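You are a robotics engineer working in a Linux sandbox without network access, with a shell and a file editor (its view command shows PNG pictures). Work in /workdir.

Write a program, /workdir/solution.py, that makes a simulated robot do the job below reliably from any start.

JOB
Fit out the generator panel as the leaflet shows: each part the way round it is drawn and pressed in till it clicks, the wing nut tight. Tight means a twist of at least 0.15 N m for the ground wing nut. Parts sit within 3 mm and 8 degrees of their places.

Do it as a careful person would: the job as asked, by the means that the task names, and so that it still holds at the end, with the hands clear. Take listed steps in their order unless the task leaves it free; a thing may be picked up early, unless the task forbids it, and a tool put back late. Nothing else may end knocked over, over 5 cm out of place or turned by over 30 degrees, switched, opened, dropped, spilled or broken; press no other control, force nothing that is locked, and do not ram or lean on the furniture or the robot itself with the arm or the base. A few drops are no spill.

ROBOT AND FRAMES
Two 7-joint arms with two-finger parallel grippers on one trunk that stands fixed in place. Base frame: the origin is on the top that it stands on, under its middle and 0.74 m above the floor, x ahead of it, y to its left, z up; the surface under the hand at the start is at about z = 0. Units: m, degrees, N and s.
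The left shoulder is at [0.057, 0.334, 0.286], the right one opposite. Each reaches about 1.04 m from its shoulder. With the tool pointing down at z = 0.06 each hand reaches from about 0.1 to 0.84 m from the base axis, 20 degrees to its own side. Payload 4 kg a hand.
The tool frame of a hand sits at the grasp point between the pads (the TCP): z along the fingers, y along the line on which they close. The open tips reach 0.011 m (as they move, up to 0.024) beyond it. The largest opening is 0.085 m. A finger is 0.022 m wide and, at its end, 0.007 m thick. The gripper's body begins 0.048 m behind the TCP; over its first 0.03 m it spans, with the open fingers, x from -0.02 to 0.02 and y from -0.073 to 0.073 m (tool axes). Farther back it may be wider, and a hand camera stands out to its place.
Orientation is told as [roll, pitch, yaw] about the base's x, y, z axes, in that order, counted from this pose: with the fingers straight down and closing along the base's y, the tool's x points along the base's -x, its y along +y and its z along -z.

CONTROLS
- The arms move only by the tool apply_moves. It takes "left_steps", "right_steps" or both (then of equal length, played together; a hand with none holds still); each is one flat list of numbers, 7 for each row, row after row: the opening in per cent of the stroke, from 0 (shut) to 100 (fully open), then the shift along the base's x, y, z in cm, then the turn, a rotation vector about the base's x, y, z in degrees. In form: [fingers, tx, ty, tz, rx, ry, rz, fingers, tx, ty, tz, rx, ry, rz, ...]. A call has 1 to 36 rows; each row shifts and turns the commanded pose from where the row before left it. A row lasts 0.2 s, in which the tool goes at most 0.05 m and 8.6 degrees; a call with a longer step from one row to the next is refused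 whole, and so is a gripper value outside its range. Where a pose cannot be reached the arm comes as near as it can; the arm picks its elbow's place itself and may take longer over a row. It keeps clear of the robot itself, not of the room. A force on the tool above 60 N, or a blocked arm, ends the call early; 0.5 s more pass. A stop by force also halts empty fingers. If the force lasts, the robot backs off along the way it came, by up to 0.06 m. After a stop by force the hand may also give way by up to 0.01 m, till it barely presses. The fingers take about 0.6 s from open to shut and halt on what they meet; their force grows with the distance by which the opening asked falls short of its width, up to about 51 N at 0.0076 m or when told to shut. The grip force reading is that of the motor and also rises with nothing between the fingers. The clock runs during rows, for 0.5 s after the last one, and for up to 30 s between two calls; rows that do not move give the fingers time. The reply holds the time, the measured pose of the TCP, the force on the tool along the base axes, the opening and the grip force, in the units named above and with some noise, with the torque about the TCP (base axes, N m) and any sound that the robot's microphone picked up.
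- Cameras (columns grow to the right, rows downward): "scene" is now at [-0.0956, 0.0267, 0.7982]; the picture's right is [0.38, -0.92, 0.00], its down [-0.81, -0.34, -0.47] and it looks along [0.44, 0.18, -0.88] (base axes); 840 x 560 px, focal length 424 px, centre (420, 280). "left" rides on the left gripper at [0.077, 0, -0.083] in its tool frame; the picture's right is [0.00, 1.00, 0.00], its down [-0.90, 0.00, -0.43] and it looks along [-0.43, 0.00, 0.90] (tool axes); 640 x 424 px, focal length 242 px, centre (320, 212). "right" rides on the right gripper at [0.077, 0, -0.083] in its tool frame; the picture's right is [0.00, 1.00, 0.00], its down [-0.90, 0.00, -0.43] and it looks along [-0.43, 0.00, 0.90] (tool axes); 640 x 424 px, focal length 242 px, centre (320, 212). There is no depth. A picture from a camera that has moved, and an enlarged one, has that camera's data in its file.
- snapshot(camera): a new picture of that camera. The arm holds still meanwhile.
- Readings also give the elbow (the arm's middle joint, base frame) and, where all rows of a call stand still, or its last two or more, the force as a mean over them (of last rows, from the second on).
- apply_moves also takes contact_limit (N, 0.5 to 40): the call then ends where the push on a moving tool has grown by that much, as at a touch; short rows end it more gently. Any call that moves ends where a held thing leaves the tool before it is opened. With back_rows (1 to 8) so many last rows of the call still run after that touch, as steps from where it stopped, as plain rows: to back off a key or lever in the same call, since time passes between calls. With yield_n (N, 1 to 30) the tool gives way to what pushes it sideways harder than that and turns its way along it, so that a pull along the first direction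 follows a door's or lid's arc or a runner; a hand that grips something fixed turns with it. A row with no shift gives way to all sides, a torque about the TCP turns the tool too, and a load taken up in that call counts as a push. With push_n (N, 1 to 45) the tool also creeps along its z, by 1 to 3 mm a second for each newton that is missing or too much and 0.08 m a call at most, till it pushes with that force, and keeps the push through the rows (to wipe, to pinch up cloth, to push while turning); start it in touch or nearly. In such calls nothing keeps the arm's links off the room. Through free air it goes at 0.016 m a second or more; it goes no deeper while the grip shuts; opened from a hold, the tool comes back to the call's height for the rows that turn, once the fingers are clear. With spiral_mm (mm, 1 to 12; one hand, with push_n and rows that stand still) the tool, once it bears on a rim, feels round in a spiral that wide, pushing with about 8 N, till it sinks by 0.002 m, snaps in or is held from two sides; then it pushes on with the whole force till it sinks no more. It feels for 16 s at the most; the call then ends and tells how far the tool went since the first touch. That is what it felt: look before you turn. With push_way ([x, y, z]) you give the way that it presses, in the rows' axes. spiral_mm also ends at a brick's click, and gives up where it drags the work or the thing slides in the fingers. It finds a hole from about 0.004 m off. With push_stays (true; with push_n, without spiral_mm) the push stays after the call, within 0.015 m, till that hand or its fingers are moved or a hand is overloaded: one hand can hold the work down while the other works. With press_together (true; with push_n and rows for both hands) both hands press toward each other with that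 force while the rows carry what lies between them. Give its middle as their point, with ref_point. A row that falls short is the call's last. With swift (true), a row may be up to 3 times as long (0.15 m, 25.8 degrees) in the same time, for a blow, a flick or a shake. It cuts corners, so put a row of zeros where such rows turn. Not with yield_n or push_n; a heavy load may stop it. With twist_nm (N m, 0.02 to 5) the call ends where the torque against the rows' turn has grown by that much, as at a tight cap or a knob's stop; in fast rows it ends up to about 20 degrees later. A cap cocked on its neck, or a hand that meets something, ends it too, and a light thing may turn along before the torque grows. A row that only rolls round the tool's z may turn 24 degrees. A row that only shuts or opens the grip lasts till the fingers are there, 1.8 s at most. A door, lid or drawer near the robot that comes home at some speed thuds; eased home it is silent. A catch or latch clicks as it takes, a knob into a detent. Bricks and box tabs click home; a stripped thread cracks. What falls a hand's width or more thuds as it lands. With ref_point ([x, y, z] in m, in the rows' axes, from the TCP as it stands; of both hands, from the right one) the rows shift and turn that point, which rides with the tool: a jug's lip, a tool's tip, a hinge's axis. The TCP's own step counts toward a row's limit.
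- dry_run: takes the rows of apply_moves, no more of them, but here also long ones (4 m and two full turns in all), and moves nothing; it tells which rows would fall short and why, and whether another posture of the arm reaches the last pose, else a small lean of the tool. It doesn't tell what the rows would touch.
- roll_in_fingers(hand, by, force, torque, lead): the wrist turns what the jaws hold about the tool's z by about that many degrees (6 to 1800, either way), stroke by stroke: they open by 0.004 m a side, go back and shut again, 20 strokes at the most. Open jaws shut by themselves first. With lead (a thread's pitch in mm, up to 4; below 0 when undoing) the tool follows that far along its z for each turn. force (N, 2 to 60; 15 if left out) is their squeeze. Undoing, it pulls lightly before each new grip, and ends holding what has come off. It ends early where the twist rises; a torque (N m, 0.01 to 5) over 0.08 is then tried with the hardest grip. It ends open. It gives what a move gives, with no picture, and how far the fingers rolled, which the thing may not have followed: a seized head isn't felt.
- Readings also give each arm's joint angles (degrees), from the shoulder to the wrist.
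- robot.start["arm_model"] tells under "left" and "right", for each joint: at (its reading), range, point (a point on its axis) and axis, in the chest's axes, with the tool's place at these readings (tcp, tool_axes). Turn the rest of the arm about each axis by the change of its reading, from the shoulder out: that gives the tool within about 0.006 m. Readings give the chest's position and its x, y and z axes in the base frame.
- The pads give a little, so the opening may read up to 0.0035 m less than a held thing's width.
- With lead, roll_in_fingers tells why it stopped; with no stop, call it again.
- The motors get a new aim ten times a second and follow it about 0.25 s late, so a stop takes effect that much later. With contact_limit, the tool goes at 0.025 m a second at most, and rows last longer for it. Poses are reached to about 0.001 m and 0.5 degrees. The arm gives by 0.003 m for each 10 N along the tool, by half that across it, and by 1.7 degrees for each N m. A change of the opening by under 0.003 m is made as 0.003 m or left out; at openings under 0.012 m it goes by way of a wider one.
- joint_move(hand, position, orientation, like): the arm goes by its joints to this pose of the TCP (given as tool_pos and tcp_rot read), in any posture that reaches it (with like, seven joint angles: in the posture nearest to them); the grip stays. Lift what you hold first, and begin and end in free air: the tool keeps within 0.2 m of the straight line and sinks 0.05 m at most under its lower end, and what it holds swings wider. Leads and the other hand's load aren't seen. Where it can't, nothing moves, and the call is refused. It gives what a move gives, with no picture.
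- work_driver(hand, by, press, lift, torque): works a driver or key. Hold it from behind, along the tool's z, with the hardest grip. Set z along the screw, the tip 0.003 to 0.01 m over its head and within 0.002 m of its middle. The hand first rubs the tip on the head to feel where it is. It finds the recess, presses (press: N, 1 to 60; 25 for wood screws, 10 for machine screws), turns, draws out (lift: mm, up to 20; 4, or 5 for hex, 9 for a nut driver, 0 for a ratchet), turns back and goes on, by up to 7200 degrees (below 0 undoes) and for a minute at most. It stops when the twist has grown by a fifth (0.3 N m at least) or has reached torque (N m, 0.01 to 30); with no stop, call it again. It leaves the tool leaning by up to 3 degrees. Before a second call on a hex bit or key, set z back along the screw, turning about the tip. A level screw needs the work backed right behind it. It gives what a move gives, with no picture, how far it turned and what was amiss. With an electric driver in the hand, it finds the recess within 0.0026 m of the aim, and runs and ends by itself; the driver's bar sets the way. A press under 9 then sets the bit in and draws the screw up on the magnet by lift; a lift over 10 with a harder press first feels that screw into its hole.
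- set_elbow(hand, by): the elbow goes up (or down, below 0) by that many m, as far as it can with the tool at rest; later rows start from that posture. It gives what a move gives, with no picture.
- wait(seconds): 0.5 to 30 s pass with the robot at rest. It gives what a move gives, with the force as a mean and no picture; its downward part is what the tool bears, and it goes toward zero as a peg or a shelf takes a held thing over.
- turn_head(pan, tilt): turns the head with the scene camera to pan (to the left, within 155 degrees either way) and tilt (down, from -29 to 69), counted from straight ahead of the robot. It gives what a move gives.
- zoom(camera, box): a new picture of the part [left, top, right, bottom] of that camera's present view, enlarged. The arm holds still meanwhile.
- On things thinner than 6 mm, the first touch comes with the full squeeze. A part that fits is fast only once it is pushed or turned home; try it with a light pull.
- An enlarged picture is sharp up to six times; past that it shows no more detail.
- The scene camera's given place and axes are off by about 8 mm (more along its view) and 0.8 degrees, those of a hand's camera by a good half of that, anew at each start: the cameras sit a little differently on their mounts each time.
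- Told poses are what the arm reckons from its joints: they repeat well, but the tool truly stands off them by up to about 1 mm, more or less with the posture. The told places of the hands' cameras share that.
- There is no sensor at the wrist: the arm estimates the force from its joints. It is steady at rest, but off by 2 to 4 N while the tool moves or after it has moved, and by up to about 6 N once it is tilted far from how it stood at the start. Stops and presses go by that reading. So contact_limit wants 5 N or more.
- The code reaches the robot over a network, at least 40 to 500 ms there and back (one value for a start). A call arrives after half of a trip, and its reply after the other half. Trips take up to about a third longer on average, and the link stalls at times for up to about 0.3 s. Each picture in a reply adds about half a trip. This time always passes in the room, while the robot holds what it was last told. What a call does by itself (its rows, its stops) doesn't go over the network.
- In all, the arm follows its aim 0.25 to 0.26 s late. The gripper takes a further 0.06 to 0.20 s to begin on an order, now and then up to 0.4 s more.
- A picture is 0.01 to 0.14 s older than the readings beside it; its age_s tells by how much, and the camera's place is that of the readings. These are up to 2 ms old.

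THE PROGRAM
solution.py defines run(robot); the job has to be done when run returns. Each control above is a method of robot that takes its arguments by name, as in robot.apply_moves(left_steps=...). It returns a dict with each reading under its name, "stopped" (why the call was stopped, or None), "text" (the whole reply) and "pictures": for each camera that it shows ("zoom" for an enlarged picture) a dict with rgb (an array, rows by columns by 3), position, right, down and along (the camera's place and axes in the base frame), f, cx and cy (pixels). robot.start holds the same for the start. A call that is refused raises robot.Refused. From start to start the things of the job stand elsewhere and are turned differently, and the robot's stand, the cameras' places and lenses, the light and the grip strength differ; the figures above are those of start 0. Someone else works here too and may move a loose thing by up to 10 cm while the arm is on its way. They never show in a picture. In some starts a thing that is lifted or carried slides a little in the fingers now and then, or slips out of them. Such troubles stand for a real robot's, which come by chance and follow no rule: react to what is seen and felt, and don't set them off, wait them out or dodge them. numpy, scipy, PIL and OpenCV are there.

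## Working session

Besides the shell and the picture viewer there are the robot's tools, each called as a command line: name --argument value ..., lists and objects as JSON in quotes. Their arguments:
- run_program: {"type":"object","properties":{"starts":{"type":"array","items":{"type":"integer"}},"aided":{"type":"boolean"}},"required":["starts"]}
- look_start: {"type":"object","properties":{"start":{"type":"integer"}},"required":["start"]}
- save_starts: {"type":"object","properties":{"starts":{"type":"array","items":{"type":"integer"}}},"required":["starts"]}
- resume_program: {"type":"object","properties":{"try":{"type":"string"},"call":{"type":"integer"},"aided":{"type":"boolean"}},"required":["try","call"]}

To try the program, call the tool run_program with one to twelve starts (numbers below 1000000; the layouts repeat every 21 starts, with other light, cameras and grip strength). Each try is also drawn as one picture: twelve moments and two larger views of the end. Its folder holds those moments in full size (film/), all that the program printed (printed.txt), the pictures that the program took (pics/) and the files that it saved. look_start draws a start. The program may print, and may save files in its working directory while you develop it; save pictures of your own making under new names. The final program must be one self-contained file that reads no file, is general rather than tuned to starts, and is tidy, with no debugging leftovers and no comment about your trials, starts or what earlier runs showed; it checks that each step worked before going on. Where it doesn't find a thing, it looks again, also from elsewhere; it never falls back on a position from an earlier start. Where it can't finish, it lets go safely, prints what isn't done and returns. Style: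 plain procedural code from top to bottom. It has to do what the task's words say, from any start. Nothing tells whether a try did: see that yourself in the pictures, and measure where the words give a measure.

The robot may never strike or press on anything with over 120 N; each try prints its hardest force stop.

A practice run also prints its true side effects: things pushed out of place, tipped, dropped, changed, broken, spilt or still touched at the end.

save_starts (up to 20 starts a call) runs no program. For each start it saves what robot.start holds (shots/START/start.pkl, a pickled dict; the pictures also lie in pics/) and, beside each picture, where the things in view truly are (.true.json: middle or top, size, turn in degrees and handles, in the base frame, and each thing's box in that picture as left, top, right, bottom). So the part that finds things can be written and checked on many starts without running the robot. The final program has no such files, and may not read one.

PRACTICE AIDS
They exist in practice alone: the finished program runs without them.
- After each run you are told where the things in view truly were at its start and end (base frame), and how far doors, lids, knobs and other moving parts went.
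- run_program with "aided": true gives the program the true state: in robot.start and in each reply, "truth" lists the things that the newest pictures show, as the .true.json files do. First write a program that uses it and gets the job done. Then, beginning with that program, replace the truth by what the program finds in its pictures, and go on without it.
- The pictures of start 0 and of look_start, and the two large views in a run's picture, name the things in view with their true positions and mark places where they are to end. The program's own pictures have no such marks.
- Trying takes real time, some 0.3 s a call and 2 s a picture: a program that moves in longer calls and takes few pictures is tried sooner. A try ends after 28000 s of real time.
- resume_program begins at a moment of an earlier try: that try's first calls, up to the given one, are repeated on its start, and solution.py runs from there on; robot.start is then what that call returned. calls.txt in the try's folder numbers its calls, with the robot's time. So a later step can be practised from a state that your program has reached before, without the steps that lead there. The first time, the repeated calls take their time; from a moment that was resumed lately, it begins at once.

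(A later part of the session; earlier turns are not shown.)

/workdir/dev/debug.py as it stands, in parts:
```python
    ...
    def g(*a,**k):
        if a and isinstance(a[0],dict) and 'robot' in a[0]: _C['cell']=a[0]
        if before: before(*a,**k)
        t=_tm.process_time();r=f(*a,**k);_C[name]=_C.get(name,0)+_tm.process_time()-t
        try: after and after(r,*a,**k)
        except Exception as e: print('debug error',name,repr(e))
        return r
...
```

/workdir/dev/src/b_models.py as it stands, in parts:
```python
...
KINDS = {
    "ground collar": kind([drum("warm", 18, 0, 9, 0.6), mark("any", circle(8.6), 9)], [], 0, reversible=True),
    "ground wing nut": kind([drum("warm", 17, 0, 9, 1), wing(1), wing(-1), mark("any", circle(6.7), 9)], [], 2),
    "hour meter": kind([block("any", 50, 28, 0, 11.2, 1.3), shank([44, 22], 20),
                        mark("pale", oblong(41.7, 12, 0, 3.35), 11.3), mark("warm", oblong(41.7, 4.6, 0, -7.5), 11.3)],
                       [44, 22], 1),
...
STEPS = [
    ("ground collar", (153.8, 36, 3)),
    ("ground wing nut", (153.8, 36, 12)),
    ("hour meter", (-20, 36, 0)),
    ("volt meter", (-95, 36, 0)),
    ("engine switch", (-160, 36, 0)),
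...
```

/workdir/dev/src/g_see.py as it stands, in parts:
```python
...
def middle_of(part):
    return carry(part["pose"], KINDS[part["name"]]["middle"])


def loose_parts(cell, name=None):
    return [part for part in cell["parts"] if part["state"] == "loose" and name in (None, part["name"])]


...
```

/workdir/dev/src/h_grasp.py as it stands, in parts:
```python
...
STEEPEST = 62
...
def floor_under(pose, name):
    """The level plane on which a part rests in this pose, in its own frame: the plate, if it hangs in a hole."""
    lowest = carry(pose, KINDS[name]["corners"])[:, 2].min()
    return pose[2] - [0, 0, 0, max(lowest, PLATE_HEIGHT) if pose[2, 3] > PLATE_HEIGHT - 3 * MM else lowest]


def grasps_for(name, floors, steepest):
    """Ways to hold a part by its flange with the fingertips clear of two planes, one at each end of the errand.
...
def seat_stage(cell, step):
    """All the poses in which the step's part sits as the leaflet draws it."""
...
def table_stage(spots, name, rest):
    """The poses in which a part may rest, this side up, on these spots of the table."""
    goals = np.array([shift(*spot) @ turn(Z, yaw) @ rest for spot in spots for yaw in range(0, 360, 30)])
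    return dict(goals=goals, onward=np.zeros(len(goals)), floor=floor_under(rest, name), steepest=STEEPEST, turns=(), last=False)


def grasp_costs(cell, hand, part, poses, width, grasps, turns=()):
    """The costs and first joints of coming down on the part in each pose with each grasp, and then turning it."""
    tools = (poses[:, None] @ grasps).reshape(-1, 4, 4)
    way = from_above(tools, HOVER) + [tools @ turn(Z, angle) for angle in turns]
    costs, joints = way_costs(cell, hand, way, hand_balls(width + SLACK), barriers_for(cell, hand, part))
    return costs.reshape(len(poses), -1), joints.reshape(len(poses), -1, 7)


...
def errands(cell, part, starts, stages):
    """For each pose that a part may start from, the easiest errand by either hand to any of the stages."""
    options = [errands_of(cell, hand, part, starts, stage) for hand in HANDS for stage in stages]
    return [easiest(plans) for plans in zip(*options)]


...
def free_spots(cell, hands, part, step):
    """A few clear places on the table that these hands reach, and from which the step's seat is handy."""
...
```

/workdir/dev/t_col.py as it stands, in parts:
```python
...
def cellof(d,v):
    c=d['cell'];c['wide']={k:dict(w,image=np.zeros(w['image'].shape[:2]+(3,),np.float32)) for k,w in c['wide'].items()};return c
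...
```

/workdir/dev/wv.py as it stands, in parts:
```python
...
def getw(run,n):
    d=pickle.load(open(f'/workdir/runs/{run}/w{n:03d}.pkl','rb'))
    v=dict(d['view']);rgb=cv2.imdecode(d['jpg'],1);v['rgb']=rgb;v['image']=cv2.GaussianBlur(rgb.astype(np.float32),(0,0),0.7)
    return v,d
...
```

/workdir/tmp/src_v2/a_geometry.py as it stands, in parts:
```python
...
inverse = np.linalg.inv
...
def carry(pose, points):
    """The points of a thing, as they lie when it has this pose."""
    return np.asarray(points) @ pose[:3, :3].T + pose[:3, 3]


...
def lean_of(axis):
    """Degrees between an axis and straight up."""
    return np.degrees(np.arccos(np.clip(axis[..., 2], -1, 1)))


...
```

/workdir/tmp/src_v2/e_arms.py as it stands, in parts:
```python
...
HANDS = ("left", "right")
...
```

```bash
cd /workdir; cat dev/src/i_work.py dev/src/z_run.py
```

```text
# ---------------------------------------------------------------- handling a part

def held_pose(cell, part):
    return tool_of(cell, part["hand"]) @ part["in_hand"]


def grips(cell, hand, width):
    return width - 5 * MM < gap_of(cell, hand) < width + 2.5 * MM


def still_held(cell, part):
    """Whether the part is still between the fingers.  If it is not, it counts as missing from now on."""
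    if part["state"] == "held":
        part["pose"] = held_pose(cell, part)
        if not grips(cell, part["hand"], part["width"]):
            play(cell, part["hand"], still(4))
        if gap_of(cell, part["hand"]) < 3 * MM:
            forget(cell, part)
    return part["state"] == "held"


def come_down(cell, plan):
    """Lower the open fingers from above a part to the planned pose.  Tells whether they met nothing on the way."""
    hand, target = plan["hand"], plan["part"]["pose"] @ plan["grasp"]
    set_fingers(cell, hand, plan["width"] + SLACK)
    glide(cell, hand, shift(0, 0, 45 * MM) @ target)
    return glide(cell, hand, target, 5 * MM, contact_limit=10)


def pick_up(cell, plan):
    """Come down on a part, grip it and lift it.  Tells whether it came along."""
    hand, part, width = plan["hand"], plan["part"], plan["width"]
    if come_down(cell, plan):
        set_fingers(cell, hand, 0)
        if grips(cell, hand, width):
            part.update(state="held", hand=hand, width=width, grasp=plan["grasp"], in_hand=inverse(plan["grasp"]))
        else:
            set_fingers(cell, hand, width + SLACK)
    if part["state"] != "held":
        cell["failed"][hand].append(plan["joints"])
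    rise_to(cell, hand, shift(0, 0, HOVER) @ part["pose"] @ plan["grasp"])
    return still_held(cell, part)


def push_along(cell, plan):
    """Come down beside a part and push it along the table."""
    hand, part, way = plan["hand"], plan["part"], unit(plan["push"])
    if come_down(cell, plan):
        start = tool_of(cell, hand)
        glide(cell, hand, shift(*plan["push"] + 8 * MM * way) @ start, 4 * MM, contact_limit=10)
        glide(cell, hand, shift(*-8 * MM * way) @ tool_of(cell, hand))
        part["pose"] = shift(*(tool_of(cell, hand) - start)[:2, 3], 0) @ part["pose"]
    cell["failed"][hand].append(plan["joints"])
    lift(cell, hand, HOVER)


def bring(cell, part, stage):
    """Carry a held part to above the easiest of a stage's goals.  Returns that goal, or None."""
    hand = part["hand"]
    for _ in range(4):
        costs, joints = (values[:, 0] for values in
                         grasp_costs(cell, hand, part, stage["goals"], part["width"], part["grasp"][None], stage["turns"]))
        costs += stage["onward"] + length(joints - joints_of(cell, hand)) / 200
        goal, joints = stage["goals"][costs.argmin()], joints[costs.argmin()]
        if np.isinf(costs.min()):
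            break
        arrived = travel(cell, hand, shift(0, 0, HOVER) @ goal @ part["grasp"], joints)
        if not still_held(cell, part):
            break
        if arrived:
            return goal
    return None


def measure_in_hand(cell, part, view):
    """Note how the part sits between the fingers.  Tells whether the view shows that."""
    shape, tool = KINDS[part["name"]], tool_of(cell, part["hand"])
    fingers = finger_pieces(tool, gap_of(cell, part["hand"]), 0.5 * MM)
    pose, met = fit(shape, held_pose(cell, part), view, [1.5, 0.8, 1, 0, 1.5, 1], tool[:3, :3], fingers)
    slid, better = fit(shape, held_pose(cell, part), view, [5, 1, 5, 0, 10, 3], tool[:3, :3], fingers)
    if met < 0.68 and better > met + 0.12:
        pose, met = fit(shape, slid, view, [1.5, 0.8, 1.5, 0, 2, 1], tool[:3, :3], fingers)
    if met > 0.5:
        part.update(pose=pose, in_hand=inverse(tool) @ pose)
    return met > 0.5


def let_go(cell, part, pose, state):
    set_fingers(cell, part["hand"], part["width"] + SLACK)
    part.update(pose=pose, state=state, floor=None)


def set_down(cell, part, stage):
    """Stand a held part on the table in one of a stage's poses.  Tells whether that was done."""
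    hand = part["hand"]
    goal = bring(cell, part, stage)
    if goal is None:
        return False
    measure_in_hand(cell, part, look(cell, hand, around(middle_of(part), 0.04)))
    target = goal @ inverse(part["in_hand"])
    glide(cell, hand, shift(0, 0, 35 * MM) @ target)
    glide(cell, hand, target, 3 * MM, contact_limit=7)
    if still_held(cell, part):
        let_go(cell, part, part["pose"], "loose")
    lift(cell, hand, HOVER)
    return part["state"] == "loose"


def put_aside(cell, part, step):
    """Get a held part out of the hand and onto the table: on a clear spot if one can be reached."""
    spots = free_spots(cell, [part["hand"]], part, step)
    for rest in KINDS[part["name"]]["rests"]:
        if still_held(cell, part):
            set_down(cell, part, table_stage(spots, part["name"], rest))
    if still_held(cell, part):
        glide(cell, part["hand"], shift(0, 0, -part["pose"][2, 3]) @ tool_of(cell, part["hand"]), 5 * MM, contact_limit=7)
        let_go(cell, part, held_pose(cell, part), "loose")
        lift(cell, part["hand"], HOVER)


def fetch(cell, step):
    """Get a part for the step into a hand that can fit it.  Returns the part, or None."""
    name, seen = step[0], None
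    for _ in range(20):
        if not loose_parts(cell, name):
            search(cell, [name], cell["last seen"].get(name, cell["panel"][:3, 3] * [1, 1, 0]))
        plan = plan_step(cell, step)
        if plan is None:
            return None
        hand, part = plan["hand"], plan["part"]
        hover, tool = shift(0, 0, HOVER) @ part["pose"] @ plan["grasp"], tool_of(cell, hand)
        if part is not seen or length((hover - tool)[:3, 3]) > 0.025 or length(rotation_between(tool, hover)) > 15:
            set_fingers(cell, hand, plan["width"] + SLACK)
            if travel(cell, hand, hover, plan["joints"]):
                seen = review(cell, hand, part)
                if seen is None:
                    cell["failed"][hand].append(plan["joints"])
            continue
        seen = None
        if "push" in plan:
            push_along(cell, plan)
        elif pick_up(cell, plan):
            if plan["stage"]["last"]:
                return part
            if not set_down(cell, part, plan["stage"]) and part["state"] == "held":
                put_aside(cell, part, step)
    return None


# ---------------------------------------------------------------- fitting a part

def press(cell, hand, force, rows, **options):
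    """Push straight down with so many newtons.  Returns the tool's pose under that push."""
    play(cell, hand, still(rows), push_n=force, push_way=[0, 0, -1], **options)
    return tool_of(cell, hand)


def ease_off(cell, hand):
    """Take most of the push off the tool."""
    play(cell, hand, [0.3 * MM * max(cell["readings"][f"{hand}_contact_force"][2], 0) * np.eye(6)[2]])


def aim(cell, part, goal):
    """Measure the held part and the holes round its seat in one view.  Returns the seat as this hand sees it."""
    hand = part["hand"]
    view = look(cell, hand, np.vstack([around(middle_of(part), 0.035), carry(goal, layer(circle(130), 0) * MM)]))
    measure_in_hand(cell, part, view)
    screens = [*screens_over_plate(cell, hand), placed(KINDS[part["name"]]["hull"], part["pose"], 1 * MM)]
    plate, met = fit(RIMS, cell["panel"], view, [1, 1, 0.3, 0, 0, 0.15], screens=screens)
    shown = RIMS["span"][outline_points(RIMS, plate, view, screens)].sum()
    return plate @ inverse(cell["panel"]) @ goal if met > 0.6 and shown > 25 * MM else goal


def set_in(cell, part, step, seat):
    """Lower the held part into its hole or over the stud, feeling for it if need be.  Tells whether it went in."""
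    hand, name = part["hand"], part["name"]
    entry = KINDS[name]["depth"] or STUD_HEIGHT - step[1][2] * MM
    deep_enough = {NUT: 8.5 * MM, COLLAR: 3 * MM}.get(name, entry - 5 * MM)
    target = seat @ inverse(part["in_hand"])
    glide(cell, hand, shift(0, 0, entry + 20 * MM) @ target)
    glide(cell, hand, shift(0, 0, entry + 3 * MM) @ target, 4 * MM, contact_limit=8)
    for options in ({}, dict(spiral_mm=3)):
        if not still_held(cell, part):
            return False
        height = press(cell, hand, 8, 4 + int(entry / (3 * MM)), **options)[2, 3] - target[2, 3]
        if deep_enough < height < entry - 3 * MM:
            height = press(cell, hand, 14, 6)[2, 3] - target[2, 3]
        ease_off(cell, hand)
        if height < deep_enough:
            return still_held(cell, part)
    return False


def has_clicked(cell):
    """Whether the part in work was heard to click home, and not to pop out again."""
    return cell["heard"].count("snap") > cell["heard"].count("pop")


def press_home(cell, hand):
    """Press down, harder each time, until a click is heard."""
    for force in (20, 32, 45):
        if not has_clicked(cell):
            press(cell, hand, force, 7)
    ease_off(cell, hand)


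def press_with_fingertips(cell, part, beyond):
    """Press a part that stands in its hole on the top of its flange, either side of any knob.

    If the usual push doesn't do, the hand goes on by so much beyond it."""
    hand, shape = part["hand"], KINDS[part["name"]]
    axes = tool_of(cell, hand)[:3, :3]
    gap = max(shape["knob"] @ np.abs(part["grasp"][:2, 1]) + 2.5 * MM, part["width"] - 16 * MM)
    lowest = [-PAD_HALF_WIDTH * np.clip(axes[2, 0] / 0.1, -1, 1), 0, tip_reach(gap)]
    target = frame(axes, carry(part["pose"], shape["height"] * Z) - axes @ lowest)
    set_fingers(cell, hand, gap)
    glide(cell, hand, shift(0, 0, 25 * MM) @ target)
    glide(cell, hand, shift(0, 0, 2 * MM) @ target, 3 * MM, contact_limit=8)
    press_home(cell, hand)
    if beyond and not has_clicked(cell):
        press(cell, hand, 45, 7)
        play(cell, hand, [*[-beyond / 4 * np.eye(6)[2]] * 4, *still(2)])
    rise_to(cell, hand, shift(0, 0, HOVER) @ target)


def sits_right(cell, part):
    """Whether the hand's camera shows the part where it was left."""
    shape, hand = KINDS[part["name"]], part["hand"]
    view = look(cell, hand, around(middle_of(part), 0.04))
    pose, met = fit(shape, part["pose"], view, [2, 2, 1, 0.5, 0.5, 2], screens=screens_over_plate(cell, hand, part))
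    return met > 0.42 and length((pose - part["pose"])[:3, 3]) < 5 * MM


def twist_of(cell, hand):
    """The torque against a clockwise turn."""
    return cell["readings"][f"{hand}_wrist_torque"][2]


def comes_tight(cell, hand, unloaded):
    """Turn the nut on by small steps.  Tells whether the twist stays well over what counts as tight.

    The reading errs anew after each move, so it is taken as a mean over several steps."""
    twists = []
    while len(twists) < 4 or (len(twists) < 12 and 0.2 < np.mean(twists[-4:]) < FINGER_TIGHT):
        play(cell, hand, [[0, 0, 0, 0, 0, -2], *still(1)])
        twists.append(twist_of(cell, hand) - unloaded)
    return np.mean(twists[-4:]) >= FINGER_TIGHT


def tighten(cell, part, seat):
    """Run the nut down the stud by half turns, with a fresh grip for each.  Tells whether it came tight."""
    hand, start = part["hand"], shift(0, 0, THREAD_PITCH / 2) @ seat @ part["grasp"]
    unloaded = []

    def turned():
        local = inverse(start) @ tool_of(cell, hand)
        return (np.degrees(np.arctan2(local[1, 0], local[0, 0])) + 60) % 360 - 60
    for _ in range(22):
        set_fingers(cell, hand, 47 * MM)
        unloaded.append(twist_of(cell, hand))
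        if turned() > 10:
            play(cell, hand, [[0, 0, 0, 0, 0, turned() / 10]] * 10)
        glide(cell, hand, start)
        unloaded.append(twist_of(cell, hand))
        set_fingers(cell, hand, 0)
        if not 10 * MM < gap_of(cell, hand) < 36 * MM:
            return False
        for _ in range(5):
            rows = round((180 - turned()) / 7.5)
            if rows < 1 or not play(cell, hand, [[0, 0, -THREAD_PITCH / 48, 0, 0, -7.5]] * rows, twist_nm=0.4)["stopped"]:
                break
            if comes_tight(cell, hand, np.mean(unloaded)):
                part["pose"] = seat @ turn(Z, -turned())
                return True
    return False


def fit_held_part(cell, part, step):
    """Take a held part to its seat and make it fast there.  Tells whether that worked."""
    hand, name = part["hand"], part["name"]
    goal = bring(cell, part, seat_stage(cell, step))
    cell["heard"] = ""
    for _ in range(3):
        if goal is None or not still_held(cell, part):
            return False
        seat = aim(cell, part, goal)
        if set_in(cell, part, step, seat):
            break
        rise_to(cell, hand, shift(0, 0, HOVER) @ goal @ part["grasp"])
    else:
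        return False
    part["pose"] = seat
    clicks = KINDS[name]["depth"] > 0
    tight = name == NUT and tighten(cell, part, seat)
    if clicks:
        press_home(cell, hand)
    let_go(cell, part, part["pose"], "fitted")
    lift(cell, hand, HOVER)
    if not (sits_right(cell, part) or tight or has_clicked(cell)):
        forget(cell, part)
        return False
    for beyond in (0, 2 * MM, 3.5 * MM):
        if clicks and not has_clicked(cell):
            press_with_fingertips(cell, part, beyond)
    return tight or has_clicked(cell) or name == COLLAR


def do_step(cell, step):
    """Fit one part, with several tries.  Tells whether it is fitted."""
    cell["failed"] = {hand: [] for hand in HANDS}
    for _ in range(6):
        part = fetch(cell, step)
        if part is None:
            return False
        if fit_held_part(cell, part, step):
            return True
        if part["state"] == "fitted":
            return False
        if part["state"] == "held":
            put_aside(cell, part, step)
    return False


# ---------------------------------------------------------------- the job

def new_cell(robot):
    """What the program knows of the robot and the room; all that follows adds to it."""
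    start = robot.start
    return {"robot": robot, "readings": dict(start), "heard": "", "arms": {hand: arm_of(start, hand) for hand in HANDS},
            "openings": dict.fromkeys(HANDS, WIDEST), "parked": {}, "parts": [], "last seen": {}, "sightings": [],
            "failed": {hand: [] for hand in HANDS}, "trail": {hand: [] for hand in HANDS}, "doubt": 10 * MM,
            "errors": {camera: np.zeros(6) for camera in start["pictures"]},
            "wide": {camera: view_of(picture, np.zeros(6)) for camera, picture in start["pictures"].items()}}


def run(robot):
    cell = new_cell(robot)
    if not (find_work(cell) and all(calibrate(cell, hand) for hand in HANDS)):
        print("Not done: the panel could not be found and measured, so nothing is fitted.")
        return
    cell["doubt"] = 1 * MM
    for hand in HANDS:
        park(cell, hand)
    sight_plate(cell, "scene")
    survey_room(cell, look(cell, "scene"))
    search(cell, list(KINDS), cell["panel"][:3, 3] * [1, 1, 0])

    for number, step in enumerate(STEPS):
        if not do_step(cell, step):
            print("Not done:", ", ".join(name for name, _ in STEPS[number:]))
            break
    else:
        print("All parts are fitted.")
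    for hand in HANDS:
        park(cell, hand)
```

```bash
cd /workdir; cat dev/debug.py dev/drops.py; cat dev/sub.py dev/lg.sh dev/t_sum.py dev/wv.py
```

```text
# ======== dev-only wrapper
import pickle as _pk, time as _tm, traceback as _tb
np.set_printoptions(precision=3,suppress=True,linewidth=200)
_C={'n':0,'t0':_tm.time()}
def _say(*a): print('[%6.1f]'%_C['cell']['readings']['clock'],*a,file=open('log.txt','a'),flush=True)
def _wrap(name,after=None,before=None):
    f=globals()[name]
    def g(*a,**k):
        if a and isinstance(a[0],dict) and 'robot' in a[0]: _C['cell']=a[0]
        if before: before(*a,**k)
        t=_tm.process_time();r=f(*a,**k);_C[name]=_C.get(name,0)+_tm.process_time()-t
        try: after and after(r,*a,**k)
        except Exception as e: print('debug error',name,repr(e))
        return r
    globals()[name]=g
def _state(cell): return {k:({a:b for a,b in v.items() if a not in('pictures','arm_model')} if k=='readings' else {c:dict(w,image=np.zeros(w['image'].shape[:2]+(0,))) for c,w in v.items()} if k=='wide' else v) for k,v in cell.items() if k!='robot'}
def _look(v,cell,camera,points=None):
    _C['n']+=1
    p=cell['readings']['pictures'];p=p.get('zoom') if points is not None else p[camera]
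    _pk.dump(dict(view={k:x for k,x in v.items() if k!='image'},jpg=cv2.imencode('.png',np.asarray(p['rgb']))[1],camera=camera,points=points,cell=_state(cell)),open('w%03d.pkl'%_C['n'],'wb'))
def _yaw(T): return round(float(np.degrees(np.arctan2(T[1,0],T[0,0]))),1)
def _desc(name,T):
    m=carry(T,KINDS[name]['middle']);s='%s at %s yaw %s lean %.0f'%(name,(m*1000).round(1),_yaw(T),lean_of(T[:3,2]))
    tr=[t for t in _C['cell']['readings'].get('truth',[]) or [] if isinstance(t,dict) and 'centre' in t]
    if tr:
        t=min(tr,key=lambda t:length(np.array(t['centre'])-m));s+=' | true %s d %s yaw %s tilt %s'%(t['name'],((m-t['centre'])*1000).round(1),t['yaw'],t['tilt'])
    return s
def _ask(r,cell,control,**k):
    _C['calls']=_C.get('calls',0)+1
    if r.get('stopped') or r.get('heard'): _say('   !',control,str(r.get('stopped'))[:130],r.get('heard'))
_wrap('look',_look);_wrap('ask',_ask)
_wrap('find_work',lambda r,cell:_say('find_work',r,cell['panel'][:3,3],_yaw(cell['panel']),cell.get('wall')))
_wrap('sight_plate',lambda r,cell,camera,view=None:_say('sight w%03d'%_C['n'],camera,r,(cell['panel'][:2,3]*1000).round(1),_yaw(cell['panel']),(cell['errors'][camera]*1000).round(1)))
_wrap('recognise',lambda r,view,place,*a,**k:_say('recognise w%03d'%_C['n'],(place*1000).round(),'%s met %.2f floor %s'%(_desc(r['name'],r['pose']),r['met'],r['floor']) if r else None))
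_wrap('swing',lambda r,cell,hand,goal:_say('   swing',hand,r,goal.round(),'dq',np.abs(joints_of(cell,hand)-goal).max().round()))
_wrap('find_route',lambda r,*a:(r is None or len(r)>1) and _say('   route',None if r is None else len(r)))
_wrap('search',lambda r,cell,names,near:_say('search',r,missing_names(cell)))
_wrap('way_costs');_wrap('fit')
def _rel(T,U):
    D=inverse(U)@T;return '%s %s'%((D[:3,3]*1000).round(1),Rotation.from_matrix(D[:3,:3]).as_rotvec(degrees=True).round(1))
def _f(cell,hand): return 'F %s gap %.1f'%(np.round(cell['readings'][hand+'_contact_force'],1),gap_of(cell,hand)*1000)
_wrap('do_step',lambda r,cell,step:_say('STEP DONE' if r else 'STEP FAILED',step[0]),lambda cell,step:_say('=== STEP',step,'call',_C.get('calls')))
_wrap('plan_step',lambda r,cell,step,*a:_say('plan',None if r is None else '%s cost %.1f direct %s pitch %.0f'%(r['hand'],r['cost'],'push %s'%r['push'] if 'push' in r else r['stage']['last'],lean_of(-r['grasp'][:3,2]))))
_wrap('pick_up',lambda r,cell,plan:_say('pick_up',r,_f(cell,plan['hand']),'width %.1f'%(plan['width']*1000)))
_wrap('measure_in_hand',lambda r,cell,part,view:_say('in hand w%03d'%_C['n'],r,_rel(part['in_hand'],inverse(part['grasp'])),_desc(part['name'],part['pose'])))
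_wrap('aim',lambda r,cell,part,goal:_say('aim',_rel(r,goal)))
_wrap('press',lambda r,cell,hand,force,rows,**k:_say('   press',force,k,'z %.1f'%(r[2,3]*1000),(r[:2,3]*1000).round(1),_f(cell,hand),cell['heard']))
_wrap('set_in',lambda r,cell,part,step,seat:_say('set_in',r,_rel(held_pose(cell,part),seat)))
_wrap('press_with_fingertips',lambda r,cell,part,b:_say('fingertips',b,cell['heard']))
_wrap('push_along',lambda r,cell,plan:_say('push_along',_desc(plan['part']['name'],plan['part']['pose'])))
_wrap('sits_right',lambda r,cell,part:_say('sits_right w%03d'%_C['n'],r,_desc(part['name'],part['pose'])))
_wrap('comes_tight',lambda r,cell,hand,u:_say('   comes_tight',r,'unloaded %.2f last %.2f'%(u,twist_of(cell,hand)),_f(cell,hand)))
_wrap('tighten',lambda r,cell,part,seat:_say('tighten',r))
_wrap('set_down',lambda r,cell,part,goals:_say('set_down',r,_desc(part['name'],part['pose'])))
_wrap('put_aside',lambda r,*a:_say('put_aside'))
_wrap('forget',lambda r,cell,part:None)
_wrap('bring',lambda r,*a:r is None and _say('bring FAILED'))
#MORE
_run=run
def run(robot):
    for n in ('joint_move','apply_moves'):
        def h(f=getattr(robot,n),n=n,**k):
            try: return f(**k)
            except robot.Refused as e: _say('   REFUSED',n,e);raise
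        try: setattr(robot,n,h)
        except Exception as e: print('nowrap',e)
    try: _run(robot)
    except Exception: _tb.print_exc(file=__import__('sys').stdout)
    _say('END real %.0f'%(_tm.time()-_C['t0']),{k:round(v) for k,v in _C.items() if isinstance(v,float) and k!='t0'})


# ======== practice harness: let parts fall over the panel
_done=set();_aim=aim;_step=do_step
def aim(cell,part,goal):
    rng=np.random.default_rng(int(abs(goal[0,3]*1e3)+abs(goal[1,3]*1e5))+len(_done))
    key=_C['step']
    if key not in _done:
        _done.add(key)
        if rng.random()<0.5:
            hand=part['hand'];off=np.zeros(3)
            if rng.random()<0.55:
                off=unit([*rng.normal(size=2),0])*rng.uniform(0.003,0.04);glide(cell,hand,shift(*off)@tool_of(cell,hand))
            _say('DROP',part['name'],(off*1000).round())
            set_fingers(cell,hand,part['width']+0.004);set_fingers(cell,hand,0)
    return _aim(cell,part,goal)
def do_step(cell,step):
    _C['step']=step;_step(cell,step);return True
def sub(p,*pairs):
    p='/workdir/dev/'+p;s=open(p).read()
    for a,b in zip(pairs[::2],pairs[1::2]):
        assert s.count(a)==1,(p,a,s.count(a))
        s=s.replace(a,b)
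    open(p,'w').write(s)
def swap(p,first,after,new):
    p='/workdir/dev/'+p;s=open(p).read()
    a=s.index(first);b=s.index(after,a+1) if after else len(s)
    open(p,'w').write(s[:a]+new+s[b:])
#!/bin/bash
# lg.sh run nth-step [lines] [grep -v]
awk -v n=$2 '/=== STEP/{k++} k==n' /workdir/runs/$1/log.txt | grep -v "${4:-route\|swing .* True}" | sed 's/ \+/ /g; s/; the commanded pose.*//' | cut -c1-${W:-190} | head -${3:-30}
import sys,glob,re
for f in sorted(glob.glob('/workdir/runs/%s_*/log.txt'%sys.argv[1])):
    L=open(f).read();print('##',f.split('/')[-2],re.findall(r'END real \d+',L),'TRACEBACK' if 'Traceback' in open(f.replace('log.txt','printed.txt')).read() else '')
    for s in L.split('END real')[0].split('=== STEP')[1:]:
        name=re.search(r"'(.*?)'",s)[1];ok='STEP DONE' in s
        ev=[]
        if 'DROP' in s: ev.append('DROP'+re.search(r'DROP.*(\[.*\])',s)[1].replace('  ',' '))
        for k,p in (('left','left the tool'),('search','search '),('sF','search False'),('noplan','plan None'),('pickF','pick_up False'),('setinF','set_in False'),('sitsF',r'sits_right w\d+ False'),('tips','fingertips'),('push','push_along'),('bringF','bring FAILED'),('aside','put_aside'),('swingF',r'swing \w+ False'),('REF','REFUSED'),('inhandF',r'in hand w\d+ False'),('tightF','tighten False'),('force','force on the tool (?:rose|was|went|above)|blocked'),('revF',r'\] plan [lr].*\n(?:.*(?:swing|route).*\n)+.*recognise.*\] None')):
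            n=len(re.findall(p,s))
            if n: ev.append('%s%d'%(k,n))
        fl=re.findall(r'recognise (w\d+).*floor 0',s)
        if fl: ev.append('askew:'+fl[0]+'x%d'%len(fl))
        if ev or not ok: print('  ','ok  ' if ok else 'FAIL',name[:15].ljust(15),' '.join(ev))
# helpers for the saved views
from common import *
load(globals())
def getw(run,n):
    d=pickle.load(open(f'/workdir/runs/{run}/w{n:03d}.pkl','rb'))
    v=dict(d['view']);rgb=cv2.imdecode(d['jpg'],1);v['rgb']=rgb;v['image']=cv2.GaussianBlur(rgb.astype(np.float32),(0,0),0.7)
    return v,d
if __name__=='__main__':
    ims=[];labs=[]
    for a in sys.argv[3:]:
        if '_' in a: run=a;continue
        v,d=getw(run,int(a))
        ims.append(overlay(globals(),v,[(KINDS[p['name']],p['pose']) for p in d['cell']['parts'] if p['state']!='held']) if os.environ.get('OV') else np.ascontiguousarray(v['rgb'][:,:,::-1]));labs.append(run[-9:]+' '+a+' '+d['camera'])
    mont(ims,int(sys.argv[1]),int(sys.argv[2]),'/workdir/tmp/m.png',labs)
```

```bash
cd /workdir/dev; python3 t_sum.py 019 | grep -v "^   ok  " ; cat common.py t_plan.py t_col.py t_route.py | head -150
```

```text
## 019_start10 ['END real 2129'] 
   FAIL green pilot lig DROP[15. 5. 0.] search1 noplan1 setinF1 inhandF1 askew:w079x1
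   FAIL square outlet   DROP[0. 0. 0.] setinF16 aside5 inhandF1
## 019_start12 ['END real 1992'] 
   FAIL ground collar   DROP[0. 0. 0.] search1 noplan1 setinF1 inhandF1 askew:w051x8
   FAIL ground wing nut DROP[ 9. 34. 0.] search2 noplan1 pickF1 setinF1 revF1 askew:w079x4
   FAIL volt meter      search1 sF1 noplan1
## 019_start15 ['END real 2566'] 
   FAIL green pilot lig DROP[0. 0. 0.] search1 noplan1 setinF1 inhandF1 askew:w111x1
   FAIL reset breaker   left1 bringF1 swingF21 REF80
   FAIL reset breaker   swingF20 REF80
   FAIL accessory port  
   FAIL dust cap        DROP[-7. -8. 0.] search5 pickF1 setinF1 sitsF5 inhandF1 askew:w237x14
## 019_start16 ['END real 2037'] 
   FAIL ground wing nut DROP[0. 0. 0.] left10 search10 pickF10 setinF1 inhandF1 askew:w040x20
   FAIL green pilot lig DROP[0. 0. 0.] search1 noplan1 setinF1 inhandF1
   FAIL square outlet   DROP[0. 0. 0.] setinF16 aside5 inhandF1
   FAIL reset breaker   DROP[2. 8. 0.] search1 noplan1 setinF1 inhandF1
## 019_start19 ['END real 2139'] 
   FAIL square outlet   DROP[19. -3. 0.] setinF16 aside5 inhandF1
## 019_start2 ['END real 1862'] 
   FAIL ground collar   DROP[-3. 39. 0.] search1 noplan1 setinF1 inhandF1 askew:w030x6
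   FAIL square outlet   search1 push1 swingF18
## 019_start20 ['END real 1786'] 
## 019_start3 ['END real 4164'] 
   FAIL ground collar   DROP[-14. 35.  0.] search1 noplan1 setinF1 inhandF1 askew:w045x3
   FAIL hour meter      DROP[27. 17. 0.] search10 pickF4 setinF1 inhandF1 revF10 askew:w074x80
   FAIL square outlet   DROP[-21. -16.  0.] setinF16 aside5 inhandF4
## 019_start4 ['END real 1686'] 
   FAIL reset breaker   search1 sF1 noplan1
## 019_start6 ['END real 2282'] 
   FAIL ground collar   DROP[2. 3. 0.] search1 noplan1 setinF1 inhandF1 askew:w041x3
   FAIL reset breaker   DROP[0. 0. 0.] left1 search1 setinF16 push1 bringF1 aside5 swingF1 inhandF1 askew:w119x1
## 019_start7 ['END real 2311'] 
   FAIL hour meter      DROP[-1. -4. 0.] search1 noplan1 setinF1 inhandF1 askew:w051x2
   FAIL green pilot lig DROP[ 1. 34. 0.] search1 noplan1 setinF1 inhandF1 askew:w096x6
   FAIL orange pilot li DROP[0. 0. 0.] left1 search3 noplan1 setinF1 bringF1 swingF1 inhandF1 revF1 askew:w131x5
   FAIL square outlet   DROP[-30. -20.  0.] left1 search2 setinF15 sitsF1 bringF1 aside4 swingF2 REF4 inhandF3 revF1 askew:w165x6
## 019_start9 ['END real 2197'] 
   FAIL square outlet   DROP[-35. -2.  0.] setinF16 aside5 inhandF1
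import sys,glob,pickle,os,json
import numpy as np, cv2
np.set_printoptions(precision=4,suppress=True,linewidth=170)
def load(g,upto='z'):
    for f in sorted(glob.glob('/workdir/dev/src/*.py')):
        if os.path.basename(f)[0]<=upto: exec(compile(open(f).read(),f,'exec'),g)
def oldview(g,c,cal=np.eye(4)):
    from scipy.spatial.transform import Rotation
    R=Rotation.from_matrix(np.c_[c['right'],c['down'],c['along']]).as_matrix()
    T=g['frame'](R,c['position'])
    return dict(told=T,pose=T@cal,f=c['f'],centre=np.array([c['cx'],c['cy']]),rgb=c['rgb'],image=cv2.GaussianBlur(c['rgb'].astype(np.float32),(0,0),0.7),hand=c.get('hand'),tag=c.get('tag'),S=c.get('S'))
def overlay(g,view,items,k=1,screens=()):
    im=np.ascontiguousarray((view['rgb'] if 'rgb' in view else view['image'].astype(np.uint8))[:,:,::-1])
    if k!=1: im=cv2.resize(im,None,fx=k,fy=k,interpolation=cv2.INTER_CUBIC)
    for shape,pose in items:
        ch=g['outline_points'](shape,pose,view,screens)
        for u in g['project'](view,g['carry'](pose,shape['points'][ch])):
            cv2.circle(im,tuple(int(a*k*16-8) for a in u),18,(255,0,255),-1,cv2.LINE_AA,4)
    return im
sys.path.insert(0,'/workdir/dev')
from mont import mont
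from fake import *
def truths(n):
    out=[]
    for m in (n%21,n%21+21):
        for f in glob.glob(f'/workdir/shots/{m}/pics/*.true.json'):
            for t in json.load(open(f))['things']:
                if t['name'] in KINDS and not any(length(np.array(t['centre'])-u['centre'])<0.02 for u in out): out.append(t)
    return out
def truepose(t):
    sh=KINDS[t['name']]
    for rest in sh['rests']:
        if abs(lean_of(rest[:3,2])-t['tilt'])>8 or (t['tilt']>5 and abs(rest[2,0])<0.5): continue
        T=turn(Z,t['yaw']-np.degrees(np.arctan2(rest[1,0],rest[0,0])))@rest
        T[:2,3]+=np.array(t['centre'][:2])-carry(T,sh['middle'])[:2]
        return T
def truecell(n):
    f=f'/workdir/tmp/room{n}.pkl';cell=newcell(n)
    if not os.path.exists(f):
        find_work(cell);P=pickle.load(open('/workdir/tmp/panels.pkl','rb'))[n]
        L=[t for t in json.load(open(f'/workdir/shots/{n}/pics/000_scene.true.json'))['things'] if 'leaflet' in t['name']][0]
        pickle.dump(dict(panel=P,wall=cell['wall'],leaflet=shift(*L['centre'][:2],0)@turn(Z,L['yaw'])@shift(0,-0.0965,0)),open(f,'wb'))
    cell.update(pickle.load(open(f,'rb')),doubt=MM)
    cell['parts']=[dict(name=t['name'],pose=truepose(t),state='loose') for t in truths(n)]
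    return cell
def pitch_of(g): return round(lean_of(-g[:3,2]))
def dry(cell,label=''):
    t0=time.time()
    s=f'{label} park {[park(cell,h) for h in HANDS]} {[int(q[0]) for q in cell["parked"].values()]}:'
    for step in STEPS:
        if not loose_parts(cell,step[0]): s+=' -';continue
        s+=' '+step[0].split()[-2 if 'meter' in step[0] or 'outlet' in step[0] else -1][:4]+'='
        cell["failed"] = {hand: [] for hand in HANDS}
        for k in range(6):
            plan=plan_step(cell,step)
            if plan is None:
                s+='NONE!!'
                for p in loose_parts(cell,step[0]): s+=str((carry(inverse(cell['panel']),middle_of(p))[:2]*1000).round().astype(int))
                break
            part=plan['part'];hand=plan['hand']
            cell['readings'][hand+'_finger_gap']=plan['width']+SLACK
            ok=travel(cell,hand,shift(0,0,HOVER)@part['pose']@plan['grasp'],plan['joints'])
            s+='%s%d/%d'%(hand[0],plan['cost'],pitch_of(plan['grasp']))
            if not ok: s+='NOROUTE!!';continue
            if 'push' in plan:
                s+='PUSH%s>'%(plan['push'][:2]*1000).round().astype(int);part['pose']=shift(*plan['push'])@part['pose'];continue
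            part.update(state="held", hand=hand, width=plan['width'], grasp=plan["grasp"], in_hand=inverse(plan["grasp"]))
            cell['readings'][hand+'_finger_gap']=plan['width']
            g=bring(cell,part,plan['stage']);last=plan['stage']['last']
            s+='%s%s'%('NOBRING!!' if g is None else '','' if last else '>')
            part.update(pose=plan['stage']['goals'][0] if g is None else g,state='fitted' if last else 'loose')
            if last: break
    print(s,'sim',round(cell['robot'].t),'cpu',round(time.time()-t0),flush=True)
if __name__=='__main__':
  for n in map(int,sys.argv[1:]): dry(truecell(n),n)
# colour features of the true part in every examine view
from wv import *
import re
def cellof(d,v):
    c=d['cell'];c['wide']={k:dict(w,image=np.zeros(w['image'].shape[:2]+(3,),np.float32)) for k,w in c['wide'].items()};return c
def truepose(t,SGN=0):
    sh=KINDS[t['name']]
    for rest in sh['rests']:
        if abs(lean_of(rest[:3,2])-t['tilt'])>8 or (t['tilt']>5 and (rest[2,0]*SGN<0.5 if SGN else rest[2,0]<0.5)): continue
        T=turn(Z,t['yaw']-np.degrees(np.arctan2(rest[1,0],rest[0,0])))@rest
        T[:2,3]+=np.array(t['centre'][:2])-carry(T,sh['middle'])[:2]
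        return T
def examines(run):
    seen=set()
    for l in open(glob.glob(f'/workdir/runs/{run}/log.txt')[0] if os.path.exists(f'/workdir/runs/{run}/log.txt') else f'/workdir/runs/{run}/printed.txt'):
        m=re.search(r'recognise w(\d+) (\[.*?\]) (None)?',l)
        if not m: continue
        n=int(m[1]);v,d=getw(run,n);place=d['points'].mean(0)
        key=(d['camera'],tuple((v['told'][:3,3]*50).round()),tuple((place[:2]*40).round()))
        if key in seen: continue
        seen.add(key)
        tr=[t for t in d['cell']['readings'].get('truth') or [] if t['name'] in KINDS and t['centre'][2]<0.03]
        t=min(tr,key=lambda t:length(np.array(t['centre'])-place),default=None)
        if t is not None and length((np.array(t['centre'])-place)[:2])>0.04: t=None
        yield n,v,d,place,t,bool(m[3])
def feats(shape,pose,view,screens):
    chosen = outline_points(shape, pose, view, screens)
    pixels, across = edge_profiles(shape, pose, view, chosen, 1)[:2]
    inward = 1.2 * MM / pixel_size(view, pose[:3, 3])
    inside = sample(view["image"], (pixels - inward * across)[None])[0] + 8
    ground = view["image"][::4, ::4].reshape(-1, 3) + 8
    greyest = np.ptp(ground, axis=1) / ground.max(1) < 0.25
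    grey = np.median(ground[greyest], axis=0) if greyest.mean() > 0.1 else np.full(3, ground.mean())
    out=[]
    for index, piece in enumerate(shape["pieces"]):
        own = shape["owner"][chosen] == index
        if shape["span"][chosen][own].sum() < 25 * MM: continue
        out.append((index,piece['colour'],np.percentile(inside[own] / grey, 70 if piece["colour"] == "pale" else 50, axis=0)))
    return out
if __name__=='__main__':
    rows=[]
    for run in sys.argv[2:]:
        for n,v,d,place,t,none in examines(run):
            if t is None: continue
            cell=cellof(d,v);T=truepose(t)
            if T is None: continue
            cell['parts']=[p for p in cell['parts'] if length((middle_of(p)-t['centre'])[:2])>0.02]
            S=screens_for(cell,d['camera'],MM);sh=KINDS[t['name']]
            T,met=settle(sh,T,v,S,3)
            if met==0: continue
            rows.append(dict(run=run,n=n,cam=d['camera'],name=t['name'],met=met,share=shown_share(sh,T,v,S),ok=colours_agree(sh,T,v,S),none=none,f=feats(sh,T,v,S),off=length((np.array(t['centre'])-place)[:2])))
    pickle.dump(rows,open(sys.argv[1],'wb'))
import t_plan
from t_plan import *
G=sys.modules['fake'].__dict__
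_fr=G['find_route'];cnt=[0]
def fr(cell,hand,goal,balls,barriers,seed):
    r=_fr(cell,hand,goal,balls,barriers,seed)
    if r is None and seed==0 and cnt[0]<int(os.environ.get('K',2)):
        cnt[0]+=1
        arm=cell['arms'][hand];st=joints_of(cell,hand)
        g=arm_gaps(arm,np.array([st,goal]),balls,barriers);T=forward(arm,np.array([st,goal]))[0]
        print('  ',hand,'start',st.round(),T[0,:3,3].round(2),'gap',g[:,0].argmin(),(g[:,0].min()*1000).round(),'| goal',goal.round(),T[1,:3,3].round(2),'gap',g[:,1].argmin(),(g[:,1].min()*1000).round(),'other',joints_of(cell,other_hand(hand)).round(),'panel',cell['panel'][:2,3].round(2),round(np.degrees(np.arctan2(cell['panel'][1,0],cell['panel'][0,0]))))
        pickle.dump((cell,hand,goal,balls,barriers),open(f'/workdir/tmp/nr_{N}_{cnt[0]}.pkl','wb'))
    return r
G['find_route']=fr
for N in map(int,sys.argv[1:]): cnt[0]=0;dry(truecell(N),N)
```

```bash
cd /workdir/dev; cat fake.py; for r in "019_start2 1" "019_start3 1" "019_start6 1" "019_start12 1" "019_start10 6" "019_start15 6" "019_start16 6" "019_start7 6" "019_start7 3" "019_start16 10" "019_start12 2"; do echo "#### $r"; ./lg.sh $r 100 | grep -A100 DROP | grep -v "press\|in hand\|aim\|\] None" | tail -5 ; done
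```

```text
# kinematic stand-in for quick checks of the planning code
from common import *
import time
load(globals())
class Refused(Exception): pass
class Fake:
    Refused=Refused
    def __init__(s,n):
        s.start=pickle.load(open(f'/workdir/shots/{n}/start.pkl','rb'));s.arms={h:arm_of(s.start,h) for h in HANDS};s.t=0;s.q={h:np.array(s.start[h+'_joint angles']) for h in HANDS}
    def joint_move(s,hand,position,orientation,like):
        s.t+=np.abs(np.array(like)-s.q[hand]).max()/30+1;s.q[hand]=np.array(like)
        return {'stopped':None,hand+'_tool_pos':position,hand+'_tcp_rot':orientation,hand+'_joint angles':like,'clock':s.t}
def newcell(n): return new_cell(Fake(n))
if __name__=='__main__':
  for n in map(int,sys.argv[1:]):
    cell=newcell(n);t=time.time();print(n,find_work(cell),cell['wall'],round(time.time()-t,1))
    for hand in HANDS:
        taken=[]
        def likeness(tools): return sum(6 * np.maximum(tools[:, :3, 0] @ e[:3, 0] + 0.3, 0) ** 2 for e in taken)
        for k in range(3):
            t=time.time();r=go_and_look_at(cell,cell['panel'][:3,3],[hand],(0.26,0.32,0.42),likeness);T=tool_of(cell,hand);taken.append(T)
            print('  ',r,joints_of(cell,hand).round(),T[:3,3].round(2),np.round(cell['readings'][hand+'_tcp_rot']),round(cell['robot'].t),round(time.time()-t,1))
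    print('  ',[park(cell,h) for h in HANDS],{h:q[0] for h,q in cell['parked'].items()},round(cell['robot'].t))
#### 019_start2 1
[ 164.4] search True []
[ 164.4] plan left cost 4.9 direct True pitch 0
[ 195.8] recognise w045 [496. -35. 83.] ground collar at [507.6 -49.4 54.9] yaw -160.6 lean 95 | true accessory port d [-120.4 109.6 37.9] yaw 68.0 tilt 0 met 0.54 floor 0.042
[ 195.8] plan None
[ 195.8] STEP FAILED ground collar
#### 019_start3 1
[ 195.0] recognise w048 [350. 75. 52.] ground collar at [371.5 70.9 46. ] yaw -114.7 lean 90 | true ground collar d [102.5 16.9 -1. ] yaw 170.0 tilt 180 met 0.52 floor 0.042
[ 195.0] recognise w049 [295. 76. 52.] ground collar at [265.8 54.1 40.1] yaw -2.2 lean 4 | true ground collar d [-3.2 0.1 -6.9] yaw 170.0 tilt 180 met 0.96 floor 0.042
[ 195.0] search True []
[ 195.0] plan None
[ 195.0] STEP FAILED ground collar
#### 019_start6 1
[ 179.3] recognise w042 [228. 19. 52.] ground collar at [220.4 -5. 68.3] yaw 40.7 lean 59 | true ground collar d [ -0.6 -63. 17.3] yaw -179.0 tilt 90 met 0.56 floor 0.042
[ 179.3] recognise w043 [154. 23. 52.] ground collar at [120.4 24.4 36.7] yaw -46.2 lean 69 | true reset breaker d [54.4 86.4 25.7] yaw -23.0 tilt 79 met 0.83 floor 0.042
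[ 179.3] search True []
[ 179.3] plan None
[ 179.3] STEP FAILED ground collar
#### 019_start12 1
[ 244.3] recognise w064 [239. 3. 40.] ground collar at [204. 38.6 60.1] yaw -149.0 lean 23 | true ground wing nut d [ 6. 79.6 51.1] yaw 57.0 tilt 0 met 0.57 floor 0.042
[ 244.3] plan right cost 3.0 direct True pitch 0
[ 263.7] recognise w066 [204. 39. 60.] ground collar at [190.5 -9.8 43. ] yaw 47.1 lean 52 | true ground wing nut d [-7.5 31.2 34. ] yaw 57.0 tilt 0 met 0.53 floor 0.042
[ 263.7] plan None
[ 263.7] STEP FAILED ground collar
#### 019_start10 6
[ 719.3] set_in False [-0.1 -0.3 15.6] [-0.2 0.2 -0. ]
[ 736.2] recognise w079 [349. 176. 52.] green pilot light at [345.5 172. 53.2] yaw 168.6 lean 178 | true green pilot light d [-1.5 0. -1.8] yaw -109.0 tilt 180 met 0.82 floor 0.042
[ 736.2] search True []
[ 736.2] plan None
[ 736.2] STEP FAILED green pilot light
#### 019_start15 6
[ 847.1] set_in False [ 0.4 0.2 15.5] [ 0.3 0.1 -0.2]
[ 870.0] recognise w111 [411. 300. 12.] green pilot light at [416.4 298.5 -2.1] yaw -162.4 lean 91 | true green pilot light d [ 4.4 1.5 -13.1] yaw 178.0 tilt 90 met 0.60 floor 0.0
[ 870.0] search True []
[ 870.0] plan None
[ 870.0] STEP FAILED green pilot light
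#### 019_start16 6
[ 724.8] recognise w121 [353. -4. 12.] green pilot light at [361.7 -8.3 12.5] yaw -110.0 lean 180 | true green pilot light d [-0.3 -1.3 -0.5] yaw -157.0 tilt 180 met 0.73 floor None
[ 724.8] recognise w122 [177. -16. 12.] accessory port at [190.7 12.8 16.5] yaw -0.0 lean 0 | true accessory port d [-1.3 -1.2 -0.5] yaw -37.0 tilt 0 met 0.70 floor None
[ 724.8] search True ['ground wing nut']
[ 724.8] plan None
[ 724.8] STEP FAILED green pilot light
#### 019_start7 6
[ 729.8] recognise w106 [258. 56. 42.] green pilot light at [259.1 54.2 44.2] yaw 85.2 lean 29 | true ground collar d [-71.9 8.2 -5.8] yaw 149.0 tilt 0 met 0.88 floor 0.042
[ 729.8] plan right cost 3.6 direct True pitch 0
[ 735.7] recognise w108 [259. 54. 44.] green pilot light at [258.6 54.9 39. ] yaw 75.4 lean 44 | true ground collar d [-72.4 8.9 -11. ] yaw 149.0 tilt 0 met 0.65 floor 0.042
[ 735.7] plan None
[ 735.7] STEP FAILED green pilot light
#### 019_start7 3
[ 422.6] recognise w051 [350. 225. 52.] hour meter at [319.1 217.6 51.9] yaw -106.5 lean 95 | true hour meter d [ 2.1 -1.4 -3.1] yaw -107.0 tilt 80 met 0.59 floor 0.042
[ 422.6] recognise w052 [295. 225. 52.] hour meter at [319.3 216.3 43.9] yaw 73.4 lean 93 | true hour meter d [ 2.3 -2.7 -11.1] yaw -107.0 tilt 80 met 0.75 floor 0.042
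[ 422.6] search True []
[ 422.6] plan None
[ 422.6] STEP FAILED hour meter
#### 019_start16 10
#### 019_start12 2
[ 434.4] recognise w114 [350. 174. 52.] ground wing nut at [344.1 169.7 46.5] yaw -4.9 lean 15 | true ground wing nut d [ 0.1 -1.3 -4.5] yaw 177.0 tilt 0 met 0.71 floor 0.042
[ 434.4] recognise w120 [350. 224. 52.] ground wing nut at [376.7 226.1 42.2] yaw 89.5 lean 7 | true ground wing nut d [32.7 55.1 -8.8] yaw 177.0 tilt 0 met 0.57 floor 0.042
[ 434.4] search True ['volt meter']
[ 434.4] plan None
[ 434.4] STEP FAILED ground wing nut
```

```bash
cd /workdir/dev; cat > t_np.py <<'EOF'
# replay planning for a step from a saved view's state
from wv import *
from t_col import cellof
import time
def state(run,n):
    v,d=getw(run,n);c=cellof(d,v);c['failed']={h:[] for h in HANDS}
    c['arms']=c['arms'];return c,v,d
if __name__=='__main__':
  for a in sys.argv[1:]:
    run,n,k=a.split(':');cell,v,d=state(run,int(n));step=STEPS[int(k)-1]
    for part in loose_parts(cell,step[0]):
        print(a,part['name'],(middle_of(part)*1000).round(),'panel',(carry(inverse(cell['panel']),middle_of(part))*1000).round(),'lean',lean_of(part['pose'][:3,2]).round(),part['floor'])
        stages=[seat_stage(cell,step)];spots=free_spots(cell,HANDS,part,step)
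        for rest in KINDS[part['name']]['rests']:
            stage=table_stage(spots,part['name'],rest)
            on=np.array([p['cost']+6 for p in errands(cell,part,stage['goals'],stages)])
            stages.append(dict(stage,onward=on))
            gs=list(grasps_for(part['name'],[floor_under(part['pose'],part['name']),stage['floor']],[STEEPEST,STEEPEST]))
            print('  rest',lean_of(rest[:3,2]).round(),'onward',on.min().round(1),'grasps',[(len(g[1]),[np.isfinite(grasp_costs(cell,h,part,part['pose'][None],g[0],g[1])[0]).sum() for h in HANDS]) for g in gs],'cost',errands(cell,part,part['pose'][None],stages[-1:])[0]['cost'])
EOF
python3 t_np.py 019_start16:123:6 019_start10:80:6 019_start15:112:6 019_start7:53:3 2>&1 | sed 's/np.int64//g'
```

```text
019_start16:123:6 green pilot light [362.  -8.  13.] panel [150. 167. -29.] lean 180.0 None
  rest 0.0 onward 8.2 grasps [] cost inf
  rest 75.0 onward 13.2 grasps [(2, [(0), (0)])] cost inf
  rest 180.0 onward 29.3 grasps [(132, [(46), (51)])] cost 34.780270794148
019_start10:80:6 green pilot light [346. 172.  53.] panel [79. 51. 11.] lean 178.0 0.042
  rest 0.0 onward 8.0 grasps [] cost inf
  rest 75.0 onward 12.9 grasps [] cost inf
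  rest 180.0 onward 29.0 grasps [(90, [(74), (78)])] cost 32.571157064245305
019_start7:53:3 hour meter [319. 216.  44.] panel [-16.  24.   2.] lean 93.0 0.042
  rest 0.0 onward 7.9 grasps [] cost inf
  rest 81.0 onward 13.8 grasps [] cost inf
  rest 81.0 onward 13.6 grasps [] cost inf
  rest 81.0 onward 12.3 grasps [] cost inf
  rest 81.0 onward 12.8 grasps [] cost inf
  rest 180.0 onward 28.2 grasps [] cost inf
```

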